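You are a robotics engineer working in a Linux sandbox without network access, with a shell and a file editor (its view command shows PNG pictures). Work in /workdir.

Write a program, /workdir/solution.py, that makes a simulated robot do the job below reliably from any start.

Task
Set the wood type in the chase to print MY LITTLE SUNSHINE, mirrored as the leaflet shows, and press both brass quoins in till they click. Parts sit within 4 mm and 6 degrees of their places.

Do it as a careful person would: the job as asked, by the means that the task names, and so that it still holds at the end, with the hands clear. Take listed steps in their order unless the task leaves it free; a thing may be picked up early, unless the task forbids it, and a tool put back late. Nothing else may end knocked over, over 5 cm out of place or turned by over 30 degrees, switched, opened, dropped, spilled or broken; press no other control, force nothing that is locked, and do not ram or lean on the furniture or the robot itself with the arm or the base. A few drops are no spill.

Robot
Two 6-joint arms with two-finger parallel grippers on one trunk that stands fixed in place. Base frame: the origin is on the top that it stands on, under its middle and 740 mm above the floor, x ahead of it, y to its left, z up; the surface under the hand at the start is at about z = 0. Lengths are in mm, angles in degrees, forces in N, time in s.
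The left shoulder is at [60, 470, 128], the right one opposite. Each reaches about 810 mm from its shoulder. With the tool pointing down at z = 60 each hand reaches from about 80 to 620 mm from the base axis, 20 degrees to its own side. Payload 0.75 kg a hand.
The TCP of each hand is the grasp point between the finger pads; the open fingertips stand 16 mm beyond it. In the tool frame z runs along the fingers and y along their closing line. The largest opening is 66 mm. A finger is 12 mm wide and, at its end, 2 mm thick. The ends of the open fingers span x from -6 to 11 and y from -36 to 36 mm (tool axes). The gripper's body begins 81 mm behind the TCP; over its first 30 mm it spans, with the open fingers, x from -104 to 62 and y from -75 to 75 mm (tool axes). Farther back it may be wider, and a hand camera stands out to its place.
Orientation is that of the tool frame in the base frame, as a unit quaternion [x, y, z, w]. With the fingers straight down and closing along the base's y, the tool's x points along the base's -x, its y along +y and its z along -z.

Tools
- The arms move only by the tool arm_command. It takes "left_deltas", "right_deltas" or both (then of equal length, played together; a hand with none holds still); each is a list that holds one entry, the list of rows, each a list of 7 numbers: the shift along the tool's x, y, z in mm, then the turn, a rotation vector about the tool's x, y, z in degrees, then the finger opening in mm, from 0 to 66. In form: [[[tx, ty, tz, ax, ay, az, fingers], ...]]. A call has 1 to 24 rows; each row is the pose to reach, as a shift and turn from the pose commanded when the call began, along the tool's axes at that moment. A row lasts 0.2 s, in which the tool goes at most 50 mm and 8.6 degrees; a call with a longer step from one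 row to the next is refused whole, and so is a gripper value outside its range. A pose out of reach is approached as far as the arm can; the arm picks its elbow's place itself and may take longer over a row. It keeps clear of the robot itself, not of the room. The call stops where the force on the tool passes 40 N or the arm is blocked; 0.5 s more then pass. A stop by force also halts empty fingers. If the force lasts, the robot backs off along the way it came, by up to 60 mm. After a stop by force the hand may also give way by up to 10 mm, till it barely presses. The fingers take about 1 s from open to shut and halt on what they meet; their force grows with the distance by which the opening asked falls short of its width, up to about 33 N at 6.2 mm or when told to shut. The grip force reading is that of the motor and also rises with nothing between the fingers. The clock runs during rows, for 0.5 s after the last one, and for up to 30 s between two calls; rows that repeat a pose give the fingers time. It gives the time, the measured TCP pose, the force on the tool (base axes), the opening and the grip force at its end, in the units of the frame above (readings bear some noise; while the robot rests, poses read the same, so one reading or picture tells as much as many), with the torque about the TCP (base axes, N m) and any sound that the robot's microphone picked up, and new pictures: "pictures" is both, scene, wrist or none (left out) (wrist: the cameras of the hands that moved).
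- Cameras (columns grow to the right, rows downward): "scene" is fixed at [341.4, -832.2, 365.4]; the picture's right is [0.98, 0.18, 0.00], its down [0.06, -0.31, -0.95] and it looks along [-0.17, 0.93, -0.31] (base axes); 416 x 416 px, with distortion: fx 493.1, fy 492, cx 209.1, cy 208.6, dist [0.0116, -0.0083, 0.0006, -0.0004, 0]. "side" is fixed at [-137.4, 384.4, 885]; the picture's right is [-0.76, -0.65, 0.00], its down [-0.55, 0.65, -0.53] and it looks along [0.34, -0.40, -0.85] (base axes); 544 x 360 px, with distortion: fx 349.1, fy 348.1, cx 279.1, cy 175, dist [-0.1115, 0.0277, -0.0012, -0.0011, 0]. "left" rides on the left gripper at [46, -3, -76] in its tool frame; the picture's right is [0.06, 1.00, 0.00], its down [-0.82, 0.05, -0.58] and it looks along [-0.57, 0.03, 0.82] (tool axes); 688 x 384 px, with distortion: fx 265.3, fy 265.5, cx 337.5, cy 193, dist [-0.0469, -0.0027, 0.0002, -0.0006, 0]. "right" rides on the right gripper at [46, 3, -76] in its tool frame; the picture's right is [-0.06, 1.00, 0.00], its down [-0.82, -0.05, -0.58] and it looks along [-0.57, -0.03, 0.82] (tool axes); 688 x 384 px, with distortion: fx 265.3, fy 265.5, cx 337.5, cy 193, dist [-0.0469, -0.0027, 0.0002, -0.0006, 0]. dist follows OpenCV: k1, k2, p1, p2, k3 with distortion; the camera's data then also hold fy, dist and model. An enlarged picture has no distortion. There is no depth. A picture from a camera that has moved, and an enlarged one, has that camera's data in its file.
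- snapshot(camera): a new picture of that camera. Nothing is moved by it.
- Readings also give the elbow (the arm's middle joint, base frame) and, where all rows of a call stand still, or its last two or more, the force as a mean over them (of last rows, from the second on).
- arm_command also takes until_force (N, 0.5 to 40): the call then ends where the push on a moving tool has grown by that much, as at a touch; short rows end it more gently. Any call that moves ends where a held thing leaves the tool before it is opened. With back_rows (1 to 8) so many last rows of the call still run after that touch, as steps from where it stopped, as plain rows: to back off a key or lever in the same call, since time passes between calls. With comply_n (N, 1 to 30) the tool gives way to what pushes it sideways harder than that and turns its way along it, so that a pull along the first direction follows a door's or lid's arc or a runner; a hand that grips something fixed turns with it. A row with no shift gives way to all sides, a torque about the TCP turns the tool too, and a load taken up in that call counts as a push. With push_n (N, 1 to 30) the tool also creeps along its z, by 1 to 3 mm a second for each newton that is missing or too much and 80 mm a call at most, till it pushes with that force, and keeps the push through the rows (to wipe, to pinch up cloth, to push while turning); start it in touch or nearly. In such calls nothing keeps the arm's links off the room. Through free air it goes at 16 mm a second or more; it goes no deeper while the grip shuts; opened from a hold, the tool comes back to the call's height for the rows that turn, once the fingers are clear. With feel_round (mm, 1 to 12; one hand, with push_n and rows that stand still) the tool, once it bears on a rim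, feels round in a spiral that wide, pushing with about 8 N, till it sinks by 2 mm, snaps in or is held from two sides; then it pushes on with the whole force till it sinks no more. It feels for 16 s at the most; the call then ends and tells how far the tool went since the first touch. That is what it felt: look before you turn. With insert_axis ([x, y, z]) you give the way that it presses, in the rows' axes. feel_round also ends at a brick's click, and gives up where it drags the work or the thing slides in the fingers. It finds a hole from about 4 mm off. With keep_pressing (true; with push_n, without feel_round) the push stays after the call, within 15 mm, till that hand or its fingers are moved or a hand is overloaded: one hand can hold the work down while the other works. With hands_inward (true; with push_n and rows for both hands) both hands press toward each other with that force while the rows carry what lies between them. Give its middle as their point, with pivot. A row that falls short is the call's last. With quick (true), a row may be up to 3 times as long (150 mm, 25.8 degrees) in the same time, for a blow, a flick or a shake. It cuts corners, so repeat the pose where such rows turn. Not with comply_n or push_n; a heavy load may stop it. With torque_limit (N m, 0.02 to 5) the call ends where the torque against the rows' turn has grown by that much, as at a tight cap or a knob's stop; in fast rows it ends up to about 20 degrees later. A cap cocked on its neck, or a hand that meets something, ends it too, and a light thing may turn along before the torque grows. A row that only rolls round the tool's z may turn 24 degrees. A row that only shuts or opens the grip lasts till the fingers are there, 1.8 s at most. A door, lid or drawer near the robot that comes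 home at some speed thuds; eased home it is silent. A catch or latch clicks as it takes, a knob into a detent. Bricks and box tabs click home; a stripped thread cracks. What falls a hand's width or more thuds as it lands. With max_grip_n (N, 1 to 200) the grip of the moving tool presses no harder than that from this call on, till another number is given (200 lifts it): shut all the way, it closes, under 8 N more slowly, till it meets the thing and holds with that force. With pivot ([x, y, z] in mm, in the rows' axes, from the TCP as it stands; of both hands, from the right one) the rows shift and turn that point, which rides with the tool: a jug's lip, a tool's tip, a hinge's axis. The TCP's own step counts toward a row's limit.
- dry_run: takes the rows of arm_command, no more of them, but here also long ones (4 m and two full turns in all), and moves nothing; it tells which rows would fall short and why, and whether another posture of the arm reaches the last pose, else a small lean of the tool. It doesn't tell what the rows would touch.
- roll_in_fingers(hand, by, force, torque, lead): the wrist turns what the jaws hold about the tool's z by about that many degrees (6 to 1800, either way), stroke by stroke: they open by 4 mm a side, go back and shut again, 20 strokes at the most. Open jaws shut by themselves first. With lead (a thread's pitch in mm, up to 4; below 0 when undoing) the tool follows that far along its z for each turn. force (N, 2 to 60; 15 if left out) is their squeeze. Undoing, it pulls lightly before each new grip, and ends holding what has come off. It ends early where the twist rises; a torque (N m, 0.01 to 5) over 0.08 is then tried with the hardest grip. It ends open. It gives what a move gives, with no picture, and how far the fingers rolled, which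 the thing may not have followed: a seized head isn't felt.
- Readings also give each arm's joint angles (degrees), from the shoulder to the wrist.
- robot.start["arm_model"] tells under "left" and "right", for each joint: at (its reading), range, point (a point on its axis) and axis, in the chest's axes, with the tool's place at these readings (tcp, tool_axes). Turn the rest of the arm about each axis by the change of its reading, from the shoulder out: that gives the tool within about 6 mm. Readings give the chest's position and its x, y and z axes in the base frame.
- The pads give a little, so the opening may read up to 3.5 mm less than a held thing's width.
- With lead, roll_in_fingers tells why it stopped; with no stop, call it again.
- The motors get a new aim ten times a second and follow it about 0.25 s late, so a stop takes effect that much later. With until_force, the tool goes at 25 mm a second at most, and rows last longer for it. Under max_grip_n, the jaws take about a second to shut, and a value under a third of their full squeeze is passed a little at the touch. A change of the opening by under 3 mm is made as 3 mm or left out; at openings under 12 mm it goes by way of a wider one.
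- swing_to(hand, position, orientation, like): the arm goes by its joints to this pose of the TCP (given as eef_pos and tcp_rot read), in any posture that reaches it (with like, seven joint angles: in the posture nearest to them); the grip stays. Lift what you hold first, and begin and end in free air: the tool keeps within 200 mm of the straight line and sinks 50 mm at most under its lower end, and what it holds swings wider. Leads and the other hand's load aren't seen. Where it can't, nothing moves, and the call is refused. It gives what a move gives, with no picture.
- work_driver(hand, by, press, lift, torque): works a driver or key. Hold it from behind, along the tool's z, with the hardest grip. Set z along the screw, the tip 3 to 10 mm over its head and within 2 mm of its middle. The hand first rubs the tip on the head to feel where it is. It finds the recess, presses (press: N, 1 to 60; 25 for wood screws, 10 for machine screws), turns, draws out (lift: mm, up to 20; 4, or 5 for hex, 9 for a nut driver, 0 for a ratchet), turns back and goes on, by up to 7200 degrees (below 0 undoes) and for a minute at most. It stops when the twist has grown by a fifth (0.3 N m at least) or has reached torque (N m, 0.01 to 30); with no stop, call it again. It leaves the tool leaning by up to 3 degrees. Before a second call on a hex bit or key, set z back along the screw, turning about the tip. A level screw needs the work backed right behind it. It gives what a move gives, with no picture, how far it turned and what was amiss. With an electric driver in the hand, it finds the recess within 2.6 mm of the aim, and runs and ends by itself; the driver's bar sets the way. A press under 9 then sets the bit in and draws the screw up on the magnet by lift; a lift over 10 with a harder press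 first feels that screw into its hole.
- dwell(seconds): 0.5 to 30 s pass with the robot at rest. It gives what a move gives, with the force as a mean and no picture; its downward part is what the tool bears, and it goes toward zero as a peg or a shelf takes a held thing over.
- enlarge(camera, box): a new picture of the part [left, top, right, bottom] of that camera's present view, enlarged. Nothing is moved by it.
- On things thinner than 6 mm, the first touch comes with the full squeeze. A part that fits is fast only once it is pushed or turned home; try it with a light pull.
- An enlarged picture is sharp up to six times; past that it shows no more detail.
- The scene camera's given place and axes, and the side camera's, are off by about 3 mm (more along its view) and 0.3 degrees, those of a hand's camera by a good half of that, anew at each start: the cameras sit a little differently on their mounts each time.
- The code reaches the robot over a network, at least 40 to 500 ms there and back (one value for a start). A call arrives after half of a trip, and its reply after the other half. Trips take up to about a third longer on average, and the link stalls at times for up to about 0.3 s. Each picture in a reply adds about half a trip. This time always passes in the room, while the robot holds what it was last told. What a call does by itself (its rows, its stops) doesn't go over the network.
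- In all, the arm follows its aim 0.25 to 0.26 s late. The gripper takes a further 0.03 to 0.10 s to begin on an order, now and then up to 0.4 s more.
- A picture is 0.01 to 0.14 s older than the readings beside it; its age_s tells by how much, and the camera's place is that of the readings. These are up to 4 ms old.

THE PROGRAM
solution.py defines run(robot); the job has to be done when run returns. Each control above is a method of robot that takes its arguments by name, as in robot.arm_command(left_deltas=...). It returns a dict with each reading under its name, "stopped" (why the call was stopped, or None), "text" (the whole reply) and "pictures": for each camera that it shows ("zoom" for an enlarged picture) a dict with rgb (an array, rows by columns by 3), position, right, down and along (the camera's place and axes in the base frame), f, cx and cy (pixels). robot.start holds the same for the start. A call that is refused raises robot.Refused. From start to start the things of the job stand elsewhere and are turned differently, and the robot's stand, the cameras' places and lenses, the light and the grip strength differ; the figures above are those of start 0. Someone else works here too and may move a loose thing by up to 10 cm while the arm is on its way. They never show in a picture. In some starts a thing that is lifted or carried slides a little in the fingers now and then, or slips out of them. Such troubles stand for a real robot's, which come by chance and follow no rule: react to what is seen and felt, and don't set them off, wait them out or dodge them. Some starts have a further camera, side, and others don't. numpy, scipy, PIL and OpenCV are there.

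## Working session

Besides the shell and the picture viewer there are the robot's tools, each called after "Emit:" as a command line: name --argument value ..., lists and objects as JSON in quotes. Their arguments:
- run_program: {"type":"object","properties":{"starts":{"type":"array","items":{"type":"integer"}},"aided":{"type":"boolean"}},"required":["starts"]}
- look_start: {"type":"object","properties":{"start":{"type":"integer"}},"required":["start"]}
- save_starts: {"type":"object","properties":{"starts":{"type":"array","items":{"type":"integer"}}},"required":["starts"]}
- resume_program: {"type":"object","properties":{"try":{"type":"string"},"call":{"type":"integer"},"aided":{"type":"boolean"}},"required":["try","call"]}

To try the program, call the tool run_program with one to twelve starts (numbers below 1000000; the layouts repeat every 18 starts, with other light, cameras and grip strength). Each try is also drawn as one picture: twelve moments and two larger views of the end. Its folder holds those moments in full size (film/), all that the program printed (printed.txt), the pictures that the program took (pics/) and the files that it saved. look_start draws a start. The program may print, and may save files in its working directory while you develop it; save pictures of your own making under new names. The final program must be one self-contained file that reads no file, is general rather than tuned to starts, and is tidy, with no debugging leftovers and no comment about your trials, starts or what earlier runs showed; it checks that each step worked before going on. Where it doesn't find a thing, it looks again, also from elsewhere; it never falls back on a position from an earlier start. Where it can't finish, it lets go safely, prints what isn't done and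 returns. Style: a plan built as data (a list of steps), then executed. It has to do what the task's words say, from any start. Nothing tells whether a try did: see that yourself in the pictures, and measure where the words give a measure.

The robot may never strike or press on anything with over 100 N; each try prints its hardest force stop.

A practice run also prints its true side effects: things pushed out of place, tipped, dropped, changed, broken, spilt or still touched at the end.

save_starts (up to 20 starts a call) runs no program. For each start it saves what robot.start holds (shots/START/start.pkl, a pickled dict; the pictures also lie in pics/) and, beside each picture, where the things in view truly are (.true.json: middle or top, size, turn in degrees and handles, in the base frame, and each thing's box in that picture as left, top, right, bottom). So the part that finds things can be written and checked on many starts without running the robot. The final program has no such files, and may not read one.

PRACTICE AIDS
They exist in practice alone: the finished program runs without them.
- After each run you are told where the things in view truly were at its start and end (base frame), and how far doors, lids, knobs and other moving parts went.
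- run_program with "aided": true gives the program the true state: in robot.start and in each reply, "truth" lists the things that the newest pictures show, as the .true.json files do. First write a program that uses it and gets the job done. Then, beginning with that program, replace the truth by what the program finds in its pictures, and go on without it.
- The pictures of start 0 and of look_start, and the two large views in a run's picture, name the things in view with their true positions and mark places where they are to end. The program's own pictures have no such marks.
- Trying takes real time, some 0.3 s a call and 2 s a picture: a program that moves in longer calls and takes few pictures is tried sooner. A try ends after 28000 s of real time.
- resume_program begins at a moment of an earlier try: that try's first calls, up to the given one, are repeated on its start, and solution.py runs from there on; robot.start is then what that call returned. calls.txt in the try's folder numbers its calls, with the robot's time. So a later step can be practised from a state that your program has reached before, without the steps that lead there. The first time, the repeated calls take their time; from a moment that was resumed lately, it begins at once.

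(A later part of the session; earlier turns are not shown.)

```bash
cd /workdir; cat src/g_look.py; cat dev/mk.py; cat dev/ed.py dev/jb.py dev/k5.py dev/k6.py
```

```text
# ======================================================================================
# Getting about, and looking for the parts
# ======================================================================================

TRAVEL_HEIGHT = 48.0        # a hand and its load keep above this on their way
TABLE_X, TABLE_Y = (-80, 580), (-470, 470)


class Unfinished(Exception):
    """A step can't be done."""


class Robot:
    """Both arms over the bench. One works while the other waits at its own side."""

    def __init__(self, robot):
        self.robot = robot
        self.arms = [Arm(robot, "right"), Arm(robot, "left")]
        self.bench = Bench(pose((300, 0, CHASE_TOP)))
        self.working = None
        self.random = np.random.default_rng(0)

    @staticmethod
    def rest_pose(arm):
        return pose((240, arm.sign * 370, 230), hand_down(0))

    def park(self):
        if self.working:
            self.travel(self.working, self.rest_pose(self.working))
            self.working = None

    def outline(self, arm, T):
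        """Points on a hand at T and on its load, and the room that they need."""
        points, needs = hand_points(arm.opening)
        if arm.held:
            points = np.vstack([points, carry(arm.held.T, CORNERS * arm.held.half)])
            needs = np.r_[needs, [2] * len(CORNERS)]
        return carry(T, points), needs

    def raised(self, arm, T):
        """The pose T, raised as far as travel needs."""
        return shifted(T, Z * max(0, TRAVEL_HEIGHT - self.outline(arm, T)[0][:, 2].min()))

    def arc(self, arm, start, goal, arch, straight):
        """Joint places from start to goal on an arch that high, and the least room along them."""
        here, there = arm.tool_pose(start)[:3, 3], arm.tool_pose(goal)[:3, 3]
        count = int(max((np.linalg.norm(there - here) + 2 * arch) / 38, abs(goal - start).max() / 8)) + 2
        path, room = [], np.inf
        for t in np.arange(1, count + 1) / count:
            q = start + t * (goal - start)
            T = arm.tool_pose(q)
            wanted = here + t * (there - here) + Z * arch * min(1, 4 * t, 4 - 4 * t)
            T[:3, 3] = wanted if straight else np.r_[T[:2, 3], wanted[2]]
            q = arm.joints(T, q)
            if q is None or q[2] < 8 or q[4] > 124 or arm.elbow_room(q) < min(0, arm.elbow_room(start)):
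                return None, -np.inf
            path.append(q)
            if t < 1:
                points, needs = self.outline(arm, T)
                room = min(room, (self.bench.distance(points) - needs).min())
        return path, room

    def route(self, arm, start, goal):
        """The lowest way from start to goal that has ample room, else the roomiest; None if none has any."""
        best, most = None, -1.0
        for arch, straight in itertools.product((0, 25, 70, 140), (True, False)):
            path, room = self.arc(arm, start, goal, arch, straight)
            if room > most:
                best, most = path, room
            if room > 8:
                break
        return best

    def travel(self, arm, T, grip=None):
        """Takes a hand to a pose in free air, directly or by way of a place above the mat."""
        if self.working is not arm:
            self.park()
            self.working = arm
        goal = arm.joints(T)
        if goal is None:
            raise Stopped("out of reach")
        path = self.route(arm, arm.q, goal)
        for x, y, roll in itertools.product((250, 170), (220, 120), (arm.q[5], goal[5])):
            if path is None:
                via = np.r_[arm.joints(pose((x, arm.sign * y, 170), hand_down(0)))[:5], roll]
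                legs = self.route(arm, arm.q, via), self.route(arm, via, goal)
                path = sum(legs, []) if all(legs) else None
        if path is None:
            raise Stopped("no way with room")
        arm.follow(path, grip, rest=3)

    def look_from(self, arm, T):
        """Takes the open hand to a pose. False if it didn't get there."""
        try:
            self.travel(arm, T, WIDE_OPEN)
        except Stopped:
            self.working.recover()
            return False
        return True

    def fits(self, arm, T, opening=WIDE_OPEN, without=None, room=0.0):
        """The joints for a pose that the arm reaches and that has room for the hand, or None."""
        if np.linalg.norm(carry(T, arm.chain.wrist) - arm.chain.shoulder) > arm.chain.span:
            return None
        return arm.reach(T) if self.bench.room(T, opening, without) > room else None

    def effort(self, arm, q):
        """About the seconds that it takes an arm to get to these joints."""
        return abs(q - arm.q).max() / 40 + 3 * (self.working not in (None, arm))

    # ---------------------------------------------------------------- the chase as gauge

    def find_chase(self):
        for x, y in ((190, 60), (110, 160), (280, 120), (190, 200)):
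            for arm in self.arms:
                arm.swing(arm.joints(pose((x, arm.sign * y, 250), hand_down(0, 10))))
                self.working = arm
                self.robot.dwell(seconds=0.5)
                seen = sight_chase(arm.snapshot())
                if seen:
                    yaw = np.degrees(np.arctan2(seen.T[1, 0], seen.T[0, 0]))
                    return pose((*seen.T[:2, 3], CHASE_TOP), rot(Z * yaw))
                arm.swing(arm.joints(self.rest_pose(arm)))
        raise Unfinished("the chase wasn't found")

    def gauge_poses(self, arm, count):
        """Postures, as unlike as may be, from which the hand camera sees the chase."""
        options = []
        corners = carry(self.bench.chase, grid(np.linspace(-50, 50, 3), np.linspace(-105, 105, 7), 0).reshape(-1, 3))
        for yaw, toward, aside, distance in itertools.product(range(-135, 181, 45), (-30, 0, 25), (-25, 0, 25), (130, 230)):
            R = rot(X * toward * arm.sign) @ rot(Y * aside) @ hand_down(yaw)
            T = pose(self.bench.chase[:3, 3] - R @ [-0.12 * distance, 0, distance], R)
            if arm.sign * T[1, 3] > -90 and arm.expect(T).shows(corners).mean() > 0.7:
                q = self.fits(arm, T, room=50)
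                if q is not None and q[2] > 35:
                    options.append((q, T))
        joints = np.array([q for q, _ in options]) / [15, 15, 20, 25, 25, 110]
        chosen = [int(np.linalg.norm(joints - joints.mean(0), axis=1).argmin())]
        while len(chosen) < min(count, len(options)):
            chosen.append(int(np.linalg.norm(joints[:, None] - joints[chosen], axis=-1).min(1).argmax()))
        return [options[i][1] for i in sorted(chosen, key=lambda i: joints[i, 5])]

    def calibrate(self):
        """Finds the chase, and learns from pictures of it where both hands truly are."""
        for arm in self.arms:
            arm.swing(arm.joints(self.rest_pose(arm)))
        self.bench.chase = self.find_chase()
        gauge = Gauge(self.arms, self.bench.chase)
        for count in (10, 16):
            for arm in sorted(self.arms, key=lambda arm: arm is not self.working):
                for T in self.gauge_poses(arm, count):
                    if self.look_from(arm, T):
                        view = arm.snapshot()
                        seen = sight_chase(view)
                        if seen:
                            gauge.add(arm, view, seen)
            misfits = gauge.solve()
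            self.bench.chase = gauge.chase
            agreeing = [record[0] for record, misfit in zip(gauge.records, misfits) if misfit < 1.5]
            if min(agreeing.count(arm) for arm in self.arms) >= 7:
                return
        raise Unfinished("the pictures of the chase don't agree")

    # ---------------------------------------------------------------- the parts

    def observe(self, arm, point, known=None, reach=10):
        """Enlarges a place and notes the part that is there. It replaces the known one, if one is given."""
        bench, view = self.bench, arm.zoom(point, 2 * reach + 50)
        view.blockers = [box for box in bench.blockers(point, 60, known) if np.linalg.norm(box[0][:3, 3] - point) > 14]
        part = read_part(view, point, reach, bench.levels(point))
        if part and part.kind is None and np.linalg.norm((part.T[:3, 3] - point)[:2]) > 0.6 * reach:
            again = read_part(view, part.T[:3, 3], 8, bench.levels(part.T[:3, 3]))
            part = again if again and (again.kind or again.share > part.share) else part
        if part and known and part.kind is None:
            part = same_part(view, known, part) or part
        bench.forget(known)
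        if part is None or any(overlap(part, other) for other in sum(bench.rows, [])):
            return None, view
        part = rested(view, part, bench.levels(part.T[:3, 3]))
        if part.kind is None and any(other.kind and overlap(part, other) for other in bench.loose):
            return None, view
        bench.loose = [other for other in bench.loose if not overlap(part, other)] + [part]
        return part, view

    def scan(self, arm, doubt):
        """Examines all that may be a part in the hand camera's view.

        With a doubt of 1 the chase is searched too, with 2 also the parts that have a name."""
        bench, view = self.bench, arm.snapshot()
        points = grid(np.arange(*TABLE_X, 1.5), np.arange(*TABLE_Y, 1.5), 15)
        free = bench.may_hold_parts(points) & (unit(view.eye - points)[..., 2] > 0.55)
        free[free] = view.shows(points[free], 0.025)
        if not free.any():
            return
        rows, columns = (slice(max(at.min() - 10, 0), at.max() + 10) for at in free.nonzero())
        points, free = points[rows, columns], free[rows, columns]
        terms, tried = corner_terms(view, points), np.zeros(free.shape, bool)
        explained = [part_box(part) for part in sum(bench.rows, []) + bench.loose * (doubt < 2) if part.kind]
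        explained += [bench.chase_box()] * (doubt < 1) + POST
        for _ in range(25):
            for T, half in explained:
                free &= ~box_hides(T, half + 3, view.eye, view.eye + 1.2 * (points - view.eye))
            explained, corners = [], corner_map(terms, free)
            corners[tried | (corners < cv2.dilate(corners, np.ones((7, 7))))] = 0
            best = np.unravel_index(corners.argmax(), corners.shape)
            if corners[best] < 0.18:
                break
            tried |= np.linalg.norm(points - points[best], axis=-1) < 14
            if view.shows(points[best] + 11 * CORNERS).mean() > 0.7:
                part, _ = self.observe(arm, points[best], reach=16)
                explained = [part_box(part)] if part else []

    def survey(self, done, near=None, doubt=0):
        """Looks over the table, the mat first, or only around a point, till done() says so."""
        cells = grid(np.arange(*TABLE_X, 25), np.arange(*TABLE_Y, 25), 15).reshape(-1, 3)
        cells = cells[self.bench.may_hold_parts(cells)]
        if near is None:
            wanted = np.exp(-np.maximum(self.bench.beyond_mat(cells), 0) / 120)
        else:
            wanted = np.exp(-(np.linalg.norm(cells - near, axis=1) / 110) ** 2) * 4
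        options = []
        for x, y, yaw in itertools.product(np.arange(-10, 480, 70) + 70 * self.random.random(),
                                           np.arange(-20, 400, 90) + 40 * self.random.random(), range(-90, 181, 90)):
            for arm in self.arms:
                T = pose((x, arm.sign * y, 150), hand_down(yaw, 10))
                q = self.fits(arm, T, room=15)
                if q is not None:
                    view = arm.expect(T)
                    view.blockers = POST
                    seen = view.shows(cells[:, None] + 16 * CORNERS[1::2]).all(1)
                    options.append((arm, T, q, seen & (unit(view.eye - cells)[:, 2] > 0.66)))
        while options and not done():
            merits = [wanted[seen].sum() / (6 + self.effort(arm, q)) for arm, _, q, seen in options]
            arm, T, _, seen = options.pop(np.argmax(merits))
            if wanted[seen].sum() < 1.5:
                break
            if self.look_from(arm, T):
                wanted[seen] = 0
                self.scan(arm, doubt)

    def side_view(self, box, sides, used):
        """An arm, a pose and a new line of sight that show some of these sides of a box; or None."""
        middle, options, choices = box.T[:3, 3], [], []
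        for heading, height in itertools.product(range(0, 360, 30), (42, 58)):
            way = rot(Z * heading) @ rot(Y * -height) @ X
            gain = sum(np.clip((way @ side - 0.3) / 0.3, 0, 1) for side in sides)
            if gain > 0.3 and all(angle(way, other) > 15 for other in used):
                for arm, pitch, aside, distance in itertools.product(self.arms, (0, -20), (0, -40, 40), (200, 160)):
                    R = hand_down(heading + 180 + aside, pitch)
                    options.append((gain, arm, pose(middle + distance * way - R @ arm.mount[:3, 3], R), way))
        blockers = self.bench.blockers(middle, 80, box) + [(self.bench.chase @ LEAFLET[0], LEAFLET[1])] + POST
        for gain, arm, T, way in sorted(options, key=lambda option: -option[0]):
            view = arm.expect(T)
            view.blockers = blockers
            if len(choices) < 30 and arm.sign * T[1, 3] > -120:
                q = self.fits(arm, T, room=12) if view.shows(carry(box.T, CORNERS * box.half)).mean() > 0.8 else None
                if q is not None:
                    choices.append((gain / (6 + self.effort(arm, q)), (arm, T, way)))
        return max(choices, key=lambda choice: choice[0], default=(0, None))[1]

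    def identify(self, box):
        """Looks at the sides of a box till its marks show. Gives what is there, and whether all sides are bare."""
        up = upward(box.T)
        sides = [box.T[:3, :3] @ side for side in np.vstack([np.eye(3), -np.eye(3)]) if side @ up == 0]
        used = []
        while sides and len(used) < 7 and (choice := self.side_view(box, sides, used)):
            arm, T, way = choice
            used.append(way)
            if self.look_from(arm, T):
                box, view = self.observe(arm, box.T[:3, 3], box)
                if box is None or box.kind:
                    return box, False
                sides = [side for side in sides if not is_bare(view, box, side)]
        return box, not sides
import glob,sys,pickle
src=''.join(open(f).read() for f in sorted(glob.glob('/workdir/src/*.py')))
open('/workdir/dev/sol.py','w').write(src)
a=sys.argv[1:]
if a and a[0]=='final': open('/workdir/solution.py','w').write(src)
elif a:
    extra=''
    for x in a[1:]:
        if x.startswith('resume='):
            run,step=x[7:].split(':');d=glob.glob('/workdir/runs/%s*'%run)[0]
            st=pickle.load(open(d+'/st%02d.pkl'%int(step),'rb'));st['start']=pickle.load(open(d+'/start.pkl','rb'))
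            extra+='RESUME=(%r,%s)\n'%(pickle.dumps(st),step);print('resume',d,'call',st['n']-1)
        elif x.endswith('.py'): extra+=open(x).read()
        else: extra+=x+'\n'
    open('/workdir/solution.py','w').write(src+open('/workdir/dev/wrap.py').read()+extra)
def rep(f,a,b,n=1):
    p='/workdir/src/'+f;s=open(p).read()
    assert s.count(a)>=1,('missing',f,a[:60])
    assert n!=1 or s.count(a)==1,('multi',f,a[:60])
    open(p,'w').write(s.replace(a,b))
def span(f,a,b,new):
    p='/workdir/src/'+f;s=open(p).read();assert s.count(a)==1,('count',s.count(a),a);i=s.index(a);j=s.index(b,i+1) if b else len(s)
    open(p,'w').write(s[:i]+new+s[j:])
from rl import *
def job(run,step):
    d=glob.glob('/workdir/runs/%03d_*'%run)[0]
    st=pickle.load(open(d+'/start.pkl','rb'))
    for p in st['pictures'].values(): p['rgb']=np.zeros((384,688,3),np.uint8)
    class R: start=st
    j=Job(R);s=pickle.load(open(d+'/st%02d.pkl'%step,'rb'))['job']
    for a,x in zip(j.arms,s['arms']): vars(a).update(x);a.held=unflat(x['held'])
    j.bench.chase=s['chase'];j.bench.loose=[unflat(p) for p in s['loose']];j.bench.rows=[[unflat(p) for p in r] for r in s['rows']];j.working=next((a for a in j.arms if a.side==s['working']),None)
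    return j
def why(j,arm,T,op,part):
    pts,needs=hand_points(op);r=j.bench.distance(carry(T,pts),part)-needs;i=r.argmin()
    return 'room %.1f at %s -> %s all %.1f q %s %s'%(r[i],pts[i],carry(T,pts[i]),j.bench.room(T,op,part),arm.joints(T),arm.reach(T) is not None)
from jb import *
import json,sys
CH={1:(150,0),13:(150,0),0:(200,0),17:(200,0),2:(300,-50),4:(300,-50)}
def layout(s):
    P={}
    for f in glob.glob('/workdir/shots/%d/pics/*.true.json'%s):
        for t in json.load(open(f))['things']: P[tuple(t['centre'])]=t
    return list(P.values())
def mkpart(t,flip=0):
    w=t['name'].split();name={'blank':'blank','brass':'quoin'}.get(w[0]) or ('heart' if 'heart' in t['name'] else 'quoin' if 'quoin' in t['name'] else w[1].upper())
    k=KINDS[name];R=rot(Z*t['yaw'])
    if t['tilt']>45:
        h=t['foot_top_z'][1]-t['foot_top_z'][0]
        R=R@rot(Y*90*(1-2*flip)) if abs(h-2*k.half[0])<abs(h-22) else R@rot(X*90*(1-2*flip))
        z=t['foot_top_z'][0]+abs(R[2])@k.half
    else: z=t['foot_top_z'][0]+k.half[2]
    return Part(k,pose((*t['centre'][:2],z),R),k.half,1,1)
if __name__=='__main__':
  for s in map(int,sys.argv[1:]):
    class R: start=pickle.load(open('../shots/%d/start.pkl'%s,'rb'))
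    j=Job(R);j.bench.chase=pose((*CH.get(s,(250,0)),18));out=[];t0=time.time()
    for a in j.arms: a.q=a.joints(j.rest_pose(a))
    ts=[t for t in layout(s) if 'block' in t['name'] or 'quoin' in t['name']];j.bench.loose=[mkpart(t,s%2) for t in ts]
    for row,name in [(r,n) for r,ns in enumerate(ROWS) for n in ns]+[(0,'quoin'),(1,'quoin')]:
        slot=j.bench.chase@j.slot(row,KINDS[name]);ps=[p for p in j.bench.loose if p.kind.name==name];seq=''
        if ps:
            part=min(ps,key=lambda p:np.linalg.norm(p.T[:3,3]-slot[:3,3])-500*p.T[2,2]);p0=part.T[:3,3]
            for i in range(6):
                m=j.next_move(part,slot)
                if m is None: seq+='!FAIL%s'%part.T[:3,3];j.bench.forget(part);break
                j.bench.forget(part);j.working=m.arm
                if m.site is None: seq+=m.arm.side[0];break
                seq+='f' if upward(m.site)@upward(part.T)<.5 else 's';part=part._replace(T=m.site);j.bench.loose.append(part)
        j.bench.rows[row].append(Part(KINDS[name],slot,KINDS[name].half,1,1))
        out.append(name+':'+(seq or '-'))
    print(s,len(ts),' '.join(out),'%.0fs'%(time.time()-t0),flush=True)
from k5 import *
s=6
class R: start=pickle.load(open('../shots/%d/start.pkl'%s,'rb'))
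j=Job(R);j.bench.chase=pose((250,0,18))
ts=layout(s);j.bench.loose=[mkpart(t) for t in ts];part=[p for p in j.bench.loose if p.kind.name=='blank'][0];print(part.T)
a=j.arms[0]
for g in grasps(part,(0,-15,15,-30,30)):
    T=part.T@g;print(g[:3,2]*10,g[:3,1],why(j,a,T,width_held(part,g)+6,part),'| hover %.0f'%j.bench.room(hover(T),66),a.reach(hover(T)) is not None)
```

```bash
cd /workdir/dev; cat wrap.py; python mk.py dev resume=012:20; ls ../runs
```

```text
# ---- development wrapper ----
import pickle, time, traceback, os, sys
np.set_printoptions(suppress=True,precision=1,linewidth=220)
class Rec:
    def __init__(s,robot,n=0): s.r=robot; s.start=robot.start; s.Refused=robot.Refused; s.n=n; s.t=0; s.f=open('log.pkl','wb'); s.put('start',{},robot.start)
    def put(s,name,kw,r):
        d={k:v for k,v in r.items() if k not in('truth',)}; d['pictures']={c:{**{k:v for k,v in p.items() if k!='rgb'},'png':cv2.imencode('.jpg',p['rgb'][:,:,::-1],[cv2.IMWRITE_JPEG_QUALITY,97,cv2.IMWRITE_JPEG_SAMPLING_FACTOR,cv2.IMWRITE_JPEG_SAMPLING_FACTOR_444])[1]} for c,p in (r.get('pictures') or {}).items()}
        s.t=r.get('t',s.t)
        pickle.dump(dict(n=s.n,name=name,kw=kw,tag='',r=d,wall=time.time()),s.f); s.f.flush(); s.n+=1
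    def note(s,name,**kw): pickle.dump(dict(n=s.n-1,name=name,kw=kw,tag='',r={'pictures':{}},wall=time.time()),s.f); s.f.flush()
    def __getattr__(s,name):
        def f(**kw):
            r=getattr(s.r,name)(**kw); s.put(name,kw,r)
            if r.get('stopped'): say('STOP',r['stopped'])
            extra=[l for l in r.get('text','').split('\n') if not l.startswith(('t:','left_','right_','chest','taken')) and name=='arm_command']
            if extra: say('TEXT',extra)
            return r
        return f
REC=None;DEPTH=[0];TRACE=None
def say(*a):
    if REC: print('%4d %6.1f'%(REC.n-1,REC.t),' '*DEPTH[0],*a,file=TRACE,flush=True)
def sh(x):
    if isinstance(x,Part): return '<%s %s tilt%.0f yaw%.0f h%s s%.2f m%.2f>'%(x.kind and x.kind.name,x.T[:3,3],angle(x.T[:3,2],Z),np.degrees(np.arctan2(x.T[1,1],x.T[0,1])),'' if x.kind else x.half*2,x.share,x.match)
    if isinstance(x,Move): return '<%s ax%s z%s o%.0f site%s>'%(x.arm.side,x.grasp[:3,1],x.grasp[:3,2],x.opening,None if x.site is None else x.site[:3,3])
    if isinstance(x,Arm): return x.side
    if isinstance(x,Kind): return x.name
    if isinstance(x,View): return 'V'
    if isinstance(x,Sighting): return '<S %s s%.2f n%d>'%(unscrew(x.T),x.share,x.count)
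    if isinstance(x,np.ndarray) and x.shape==(4,4): return 'T%s'%x[:3,3]
    if isinstance(x,tuple): return '('+' '.join(map(sh,x))+')'
    if callable(x): return 'f'
    return str(x)
def flat(p): return None if p is None else (p.kind and p.kind.name,p.T,p.half,p.share,p.match)
def trace(cls,name,enter=False,post=None):
    f=getattr(cls,name)
    def g(self,*a,**k):
        if enter: say(name,*map(sh,a))
        DEPTH[0]+=1;t0=time.process_time()
        try: r=f(self,*a,**k)
        finally: DEPTH[0]-=1
        if not enter or r is not None: say(name,*([] if enter else map(sh,a)),'->',sh(r),post(self,r,*a) if post else '','cpu%.1f'%(time.process_time()-t0) if time.process_time()-t0>1 else '')
        return r
    setattr(cls,name,g)
def state(job):
    return dict(arms=[{k:v for k,v in vars(a).items() if k not in('robot','chain','lens','held','reply')}|dict(held=flat(a.held)) for a in job.arms],chase=job.bench.chase,loose=[flat(p) for p in job.bench.loose],rows=[[flat(p) for p in r] for r in job.bench.rows],working=job.working and job.working.side)
def unflat(p): return None if p is None else Part(p[0] and KINDS[p[0]],*p[1:])
def restore(job,st):
    for a,d in zip(job.arms,st['arms']): vars(a).update(d);a.held=unflat(d['held'])
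    job.bench.chase=st['chase'];job.bench.loose=[unflat(p) for p in st['loose']];job.bench.rows=[[unflat(p) for p in r] for r in st['rows']];job.working=next((a for a in job.arms if a.side==st['working']),None)
def hook():
    for n in ('set_part','pick','put_down','insert','identify','survey','scan','check_set','lock','lost','let_go','check_rows','clear_hand','turn_puzzles'):
        if hasattr(Job,n): trace(Job,n,True)
    for n in ('observe','next_move','shift_move','tip_move','see_in_row','find_chase'): trace(Job,n)
    trace(Job,'see_chase',post=lambda s,r,*a:'d%s'%unscrew(inv(s.bench.chase)@r))
    trace(Job,'measure_held',post=lambda s,r,a:'' if r is None else 'rot%s'%rotvec(r.T[:3,:3]@max(CUBE_TURNS,key=lambda t:np.trace(t.T@r.T[:3,:3])).T))
    trace(Arm,'settle',post=lambda s,r,T,*a:'off%s'%(carry(s.T,FINGERTIP)-carry(T,FINGERTIP)))
    trace(Arm,'glide',post=lambda s,r,*a:'off%s F%s w%.1f'%(carry(s.T,FINGERTIP)-carry(a[-1],FINGERTIP),np.array(s.reply[s.side+'_ft_force']),s.opening))
    trace(Arm,'press',post=lambda s,r,*a:'tip%s %s'%(carry(s.T,FINGERTIP),s.reply['text'].replace('\n','|')))
    trace(Arm,'recover',True)
    trace(Gauge,'solve',post=lambda s,r:'\n%s\n%s\n%s'%(unscrew(s.chase),*[a.errors for a in s.arms]))
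    f=Arm._view
    def v(self,p):
        r=f(self,p);REC.note('view',T=r.T,mount=r.mount,opening=r.opening,side=self.side,held=flat(self.held),job=state(JOB[0]));return r
    Arm._view=v
JOB=[None];_init=Job.__init__
_run=run;_plan=build_plan
def run(robot):
    global REC,TRACE,build_plan
    TRACE=open('trace.txt','w')
    first=0
    if RESUME:
        saved=pickle.loads(RESUME[0]);first=RESUME[1];start=saved['start']
        for p in start['pictures'].values(): p['rgb']=np.zeros((384,688,3),np.uint8)
    REC=Rec(robot,saved['n']-1 if RESUME else 0)
    if RESUME: REC.start=start
    keep={k:v for k,v in REC.start.items() if k!='truth'};keep['pictures']={c:{**p,'rgb':None} for c,p in keep['pictures'].items() if c in('left','right')}
    pickle.dump(keep,open('start.pkl','wb'))
    hook()
    def init(self,r):
        _init(self,r);JOB[0]=self
        if RESUME: restore(self,saved['job'])
    Job.__init__=init
    def plan():
        out=[]
        for i,(t,a,args) in list(enumerate(EDIT(_plan())))[first:]:
            def step(job,*args,i=i,t=t,a=a):
                pickle.dump(dict(job=state(job),n=REC.n),open('st%02d.pkl'%i,'wb'));say('=== step',i,t,'wall %.0f'%(time.time()-T0));return a(job,*args)
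            out.append((t,step,args))
        return out
    build_plan=plan
    try: _run(REC)
    except Exception: traceback.print_exc(file=TRACE);print(traceback.format_exc()[-900:])
    say('end wall %.0f'%(time.time()-T0))
    for p in JOB[0].bench.loose: say('loose',sh(p))
T0=time.time();RESUME=None;EDIT=lambda p:p
resume /workdir/runs/012_start21 call 532
002_start1
003_start7
004_start7
005_start10
005_start4
005_start7
006_start10
006_start7
007_start7
008_start7
009_start7
010_start3
011_start3
012_start21
```

Emit:
resume_program --try "012_start21" --call 532

```text
start 21: the program ran to its end; ended at 1110 s after 162 calls; force stops 0; side effects: none; picture: runs/013_start21/film.png
truly, at the start (base frame, mm): letter m type block middle [88.0, -210.0, 12.0], turned 146.0 degrees; letter y type block middle [360.0, -122.0, 19.0], turned -10.0 degrees; blank spacing block middle [389.0, -412.0, 10.0], turned 139.0 degrees; letter l type block middle [181.0, 273.0, 19.0], turned 92.0 degrees; letter i type block middle [362.0, 308.0, 19.0], turned -131.0 degrees; letter t type block middle [357.0, -262.0, 19.0], turned 50.0 degrees; letter t type block middle [343.0, 73.0, 19.0], turned -174.0 degrees; letter l type block middle [169.0, 311.0, 19.0], turned 146.0 degrees; letter e type block middle [360.0, 6.0, 19.0], turned -8.0 degrees; letter s type block middle [331.0, -65.0, 19.0], turned -171.0 degrees; letter u type block middle [263.0, 294.0, 19.0], turned 83.0 degrees; letter n type block middle [239.0, -140.0, 19.0], turned 61.0 degrees; letter s type block middle [441.0, -75.0, 19.0], turned -17.0 degrees; letter h type block middle [214.0, 338.0, 19.0], turned -71.0 degrees; letter i type block middle [460.0, 113.0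, 19.0], turned 15.0 degrees; letter n type block middle [131.0, -153.0, 12.0], turned -55.0 degrees
truly, at the end (base frame, mm): letter m type block middle [274.0, -91.0, 22.0], turned -90.0 degrees; letter y type block middle [274.0, -73.0, 22.0], turned -90.0 degrees; blank spacing block middle [274.0, -57.0, 20.0], turned 90.0 degrees; letter l type block middle [274.0, -42.0, 22.0], turned -90.0 degrees; letter i type block middle [226.0, -14.0, 22.0], turned 90.0 degrees; letter t type block middle [274.0, 1.0, 22.0], turned -90.0 degrees; letter t type block middle [274.0, -15.0, 22.0], turned -90.0 degrees; letter l type block middle [274.0, 16.0, 22.0], turned -90.0 degrees; letter e type block middle [274.0, 31.0, 22.0], turned -90.0 degrees; letter s type block middle [226.0, -93.0, 22.0], turned -90.0 degrees; letter u type block middle [226.0, -78.0, 22.0], turned -90.0 degrees; letter n type block middle [226.0, -61.0, 22.0], turned 90.0 degrees; letter s type block middle [226.0, -45.0, 22.0], turned -90.0 degrees; letter h type block middle [226.0, -29.0, 22.0], turned -90.0 degrees; letter i type block middle [274.0, -29.0, 22.0], turned -90.0 degrees; letter n type block middle [226.0, 0.0, 22.0], turned 90.0 degrees
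Not done (the quoin didn't go into its place): set the quoin of row 1; press the quoin of row 1 in; set the quoin of row 2; press the quoin of row 2 in; take the hands clear
```

```bash
cd /workdir/runs/013_start21; ls; head -c 9000 trace.txt
```

```text
calls.txt
film
film.png
log.pkl
pics
printed.txt
solution.py
st20.pkl
start.pkl
trace.txt
 532  865.3  === step 20 set the quoin of row 1 wall 776
 532  865.3  set_part 0 quoin
 532  865.3   next_move <quoin [386.4  34.5  15. ] tilt90 yaw-143 h s0.85 m0.88> T[262.5  51.7  20. ] -> <left ax[-0. -1. -0.] z[1. 0. 0.] o34 site[360.6  39.7  15. ]>  
 532  865.3   pick <quoin [386.4  34.5  15. ] tilt90 yaw-143 h s0.85 m0.88> <left ax[-0. -1. -0.] z[1. 0. 0.] o34 site[360.6  39.7  15. ]>
 533  868.7    TEXT ["left joints allow a turn about the tool's z of: [170.0, -170.0]"]
 534  868.7    observe left [386.4  34.5  15. ] <quoin [386.4  34.5  15. ] tilt90 yaw-143 h s0.85 m0.88> -> (<quoin [387.3  33.3  14.7] tilt90 yaw-144 h s0.92 m0.00> V)  
 535  870.6     TEXT ["left joints allow a turn about the tool's z of: [170.0, -170.0]"]
 535  870.6    glide T[389.1  30.9  49.7] -> None off[-0.3  2.1 -3.4] F[ 4.6 -4.5  5.5] w36.3 
 536  871.9     TEXT ["left joints allow a turn about the tool's z of: [170.0, -170.0]"]
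 536  871.9    settle T[389.1  30.9  49.7] (1.5 1.5 4) 2 -> True off[-0.   0.5 -0.5] 
 537  873.5     TEXT ["left joints allow a turn about the tool's z of: [170.0, -170.0]"]
 537  873.5    glide T[389.1  30.9  31.7] -> None off[-1.2  1.1 -2.1] F[ 0.8 -0.1  4.7] w32.9 
 538  874.6     TEXT ["left joints allow a turn about the tool's z of: [170.0, -170.0]"]
 539  875.8     TEXT ["left joints allow a turn about the tool's z of: [170.0, -170.0]"]
 540  877.0     TEXT ["left joints allow a turn about the tool's z of: [170.0, -170.0]"]
 540  877.0    settle T[389.1  30.9  31.7] 1.2 3 -> False off[ 1.4 -1.7  1.9] 
 541  877.8    TEXT ["left joints allow a turn about the tool's z of: [170.0, -170.0]"]
 542  879.4    TEXT ["left joints allow a turn about the tool's z of: [170.0, -170.0]"]
 543  881.0     TEXT ["left joints allow a turn about the tool's z of: [170.0, -170.0]"]
 543  881.0    glide T[389.1  30.9  39.7] T[389.1  30.9  74.3] -> None off[0.2 0.1 1.9] F[ 13.8 -17.8  -1.5] w21.1 
 543  881.0   pick -> True  
 543  881.0   put_down <left ax[-0. -1. -0.] z[1. 0. 0.] o34 site[360.6  39.7  15. ]>
 544  882.9    TEXT ["left joints allow a turn about the tool's z of: [170.0, -170.0]"]
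 545  882.9    measure_held left -> <quoin [ 5.1  1.  20.2] tilt91 yaw-90 h s0.81 m0.86> rot[-0.1  1.   0.3] 
 546  884.8     TEXT ["left joints allow a turn about the tool's z of: [170.0, -170.0]"]
 546  884.8    glide T[362.2  35.   40.3] -> None off[-0.5  1.6 -2.1] F[ 3.3 -2.7  4.9] w21.1 
 547  886.0     TEXT ["left joints allow a turn about the tool's z of: [170.0, -170.0]"]
 547  886.0    settle T[362.2  35.   40.3] 2 2 -> True off[ 0.7 -1.5  0.7] 
 548  887.5     TEXT ["left joints allow a turn about the tool's z of: [170.0, -170.0]"]
 548  887.5    glide T[362.2  35.   34.3] -> None off[-1.2  1.1 -1. ] F[-9.1 13.8  3.5] w21.1 
 549  888.4    TEXT ["left joints allow a turn about the tool's z of: [170.0, -170.0]"]
 550  889.4    TEXT ["left joints allow a turn about the tool's z of: [170.0, -170.0]"]
 551  890.8     TEXT ["left joints allow a turn about the tool's z of: [170.0, -170.0]"]
 551  890.8    glide T[362.2  35.   53.3] -> None off[-0.2  0.3  0.6] F[ 4.2 -4.7 -6.2] w34.0 
 552  892.3     TEXT ["left joints allow a turn about the tool's z of: [170.0, -170.0]"]
 552  892.3    glide T[361.9  35.6  95.3] -> None off[0.2 1.  0.5] F[ 3.7 -5.6 -5.1] w65.9 
 553  892.3    observe left [360.6  39.7  15. ] <quoin [360.6  39.7  15. ] tilt90 yaw-150 h s0.81 m0.86> 14 -> (<quoin [358.6  41.   14.6] tilt90 yaw-150 h s0.79 m0.00> V)  
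 553  892.3   next_move <quoin [358.6  41.   14.6] tilt90 yaw-150 h s0.79 m0.00> T[262.5  51.7  20. ] -> <left ax[0. 1. 0.] z[ 0.8  0.  -0.6] o34 site[421.1 -39.9  17. ]>  
 553  892.3   pick <quoin [358.6  41.   14.6] tilt90 yaw-150 h s0.79 m0.00> <left ax[0. 1. 0.] z[ 0.8  0.  -0.6] o34 site[421.1 -39.9  17. ]>
 554  897.5    TEXT ["left joints allow a turn about the tool's z of: [320.0, -30.0]"]
 555  899.3    TEXT ["left joints allow a turn about the tool's z of: [340.0, -10.0]"]
 556  899.3    observe left [358.6  41.   14.6] <quoin [358.6  41.   14.6] tilt90 yaw-150 h s0.79 m0.00> -> (<None [358.8  40.6  13. ] tilt0 yaw-150 h[20.2 21.8 12.1] s0.94 m0.00> V)  
 556  899.3   pick -> False  
 556  899.3   next_move <quoin [439.2  49.9  14.7] tilt90 yaw97 h s0.80 m0.72> T[262.5  51.7  20. ] -> <left ax[0. 1. 0.] z[0.9 0.  0.3] o34 site[361.1 -40.3  15. ]>  cpu3.3
 556  899.3   pick <quoin [439.2  49.9  14.7] tilt90 yaw97 h s0.80 m0.72> <left ax[0. 1. 0.] z[0.9 0.  0.3] o34 site[361.1 -40.3  15. ]>
 557  908.3    TEXT ["left joints allow a turn about the tool's z of: [250.0, -90.0]"]
 558  909.7    TEXT ["left joints allow a turn about the tool's z of: [240.0, -100.0]"]
 559  909.7    observe left [439.2  49.9  14.7] <quoin [439.2  49.9  14.7] tilt90 yaw97 h s0.80 m0.72> -> (<quoin [434.9  48.5  14.9] tilt90 yaw98 h s0.95 m0.00> V)  
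 560  911.4     TEXT ["left joints allow a turn about the tool's z of: [240.0, -100.0]"]
 560  911.4    glide T[432.3  48.1  50. ] -> None off[-0.5  1.7 -4.3] F[ 3.3 -5.2  5.1] w34.4 
 561  912.6     TEXT ["left joints allow a turn about the tool's z of: [240.0, -100.0]"]
 561  912.6    settle T[432.3  48.1  50. ] (1.5 1.5 4) 2 -> True off[ 1.  -0.7  3.8] 
 562  914.2     TEXT ["left joints allow a turn about the tool's z of: [240.0, -100.0]"]
 562  914.2    glide T[432.3  48.1  32. ] -> None off[-1.   0.7 -3.3] F[ 3.  -3.5  5.5] w34.4 
 563  915.4     TEXT ["left joints allow a turn about the tool's z of: [240.0, -100.0]"]
 564  916.6     TEXT ["left joints allow a turn about the tool's z of: [240.0, -100.0]"]
 565  917.8     TEXT ["left joints allow a turn about the tool's z of: [240.0, -100.0]"]
 565  917.8    settle T[432.3  48.1  32. ] 1.2 3 -> False off[ 0.6 -1.8  0.1] 
 566  918.6    TEXT ["left joints allow a turn about the tool's z of: [240.0, -100.0]"]
 567  920.2    TEXT ["left joints allow a turn about the tool's z of: [240.0, -100.0]"]
 568  921.6     TEXT ["left joints allow a turn about the tool's z of: [240.0, -100.0]"]
 568  921.6    glide T[432.3  48.1  40. ] T[432.3  48.1  71.9] -> None off[-0.3  0.4  0.1] F[ 0.4  1.2 -9.1] w21.1 
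 568  921.6   pick -> True  
 568  921.6   put_down <left ax[0. 1. 0.] z[0.9 0.  0.3] o34 site[361.1 -40.3  15. ]>
 569  924.8    TEXT ["left joints allow a turn about the tool's z of: [170.0, -170.0]"]
 570  924.8    measure_held left -> <quoin [ 3.   1.  17.5] tilt70 yaw90 h s0.95 m0.00> rot[ 0.3 19.8  0.3] 
 571  926.7     TEXT ["left joints allow a turn about the tool's z of: [170.0, -170.0]"]
 571  926.7    glide T[358.6 -38.2  37.5] -> None off[-1.3  1.8 -4.5] F[ 2.7 -3.5  5.9] w21.1 
 572  927.9     TEXT ["left joints allow a turn about the tool's z of: [170.0, -170.0]"]
 572  927.9    settle T[358.6 -38.2  37.5] 2 2 -> True off[0.3 1.1 1.4] 
 573  929.5     TEXT ["left joints allow a turn about the tool's z of: [170.0, -170.0]"]
 573  929.5    glide T[358.6 -38.2  31.5] -> None off[-0.8  2.1 -1.1] F[-2.1  1.8  9.5] w21.1 
 574  930.3    TEXT ["left joints allow a turn about the tool's z of: [170.0, -170.0]"]
 575  931.3    TEXT ["left joints allow a turn about the tool's z of: [170.0, -170.0]"]
 576  932.5     TEXT ["left joints allow a turn about the tool's z of: [170.0, -170.0]"]
 576  932.5    glide T[358.6 -38.2  50.5] -> None off[-0.2 -0.1  3.5] F[-0.9  2.5 -8.2] w34.0 
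 577  934.1     TEXT ["left joints allow a turn about the tool's z of: [170.0, -170.0]"]
 577  934.1    glide T[352.  -27.2  90.3] -> None off[-0.9  0.9  1.1] F[ 11.  -18.6  -1.3] w65.9 
 578  934.1    observe left [361.1 -40.3  15. ] <quoin [361.1 -40.3  15. ] tilt90 yaw30 h s0.95 m0.00> 14 -> (<quoin [359.5 -38.2  14.9] tilt90 yaw30 h s0.98 m0.00> V)  
 578  934.1   next_move <quoin [359.5 -38.2  14.9] tilt90 yaw30 h s0.98 m0.00> T[262.5  51.7  20. ] -> <right ax[0. 1. 0.] z[ 0.8  0.  -0.7] o34 site[361.1 -40.3  17. ]>  
 578  934.1   pick <quoin [359.5 -38.2  14.9] tilt90 yaw30 h s0.98 m0.00> <right ax[0. 1. 0.] z[ 0.8  0.  -0.7] o34 site[361.1 -40.3  17. ]>
 579  938.4    TEXT ["left joints allow a turn about the tool's z of: [200.0, -140.0]"]
 580  941.8    TEXT ["right joints allow a turn about the tool's z of: [90.0, -250.0]"]
 581  941.8    observe right [359.5 -38.2  14.9] <quoin [359.5 -38.2  14.9] tilt90 yaw30 h s0.98 m0.00> -> (<None [361.1 -39.   12.8] tilt7 yaw-149 h[20.8 22.   9.7] s0.89 m0.00> V)  
 581  941.8   pick -> False  
 581  941.8   identify <None [361.1 -39.   12.8] tilt7 yaw-149 h[20.8 22.   9.7] s0.89 m0.00>
 582  947.1    TEXT ["right joints allow a turn about the tool's z of: [130.0, -210.0]"]
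 583  947.1    observe right [361.1 -39.   12.8] <None [361.1 -39.   12.8] tilt7 yaw-149 h[20.8 22.   9.7] s0.89 m0.00> -> (<quoin [359.8 -40.8  15.1] tilt90 yaw-148 h s0.93 m0.84> V)  
 583  947.1   identify -> (<quoin [359.8 -40.8  15.1] tilt90 yaw-148 h s0.93 m0.84> False)  
 583  947.1   identify <None [358.8  40.6  13. ] tilt0 yaw-150 h[20.2 21.8 12.1] s0.94 m0.00>
 584  950.0    TEXT ["right joints allow a turn about the tool's z of
```

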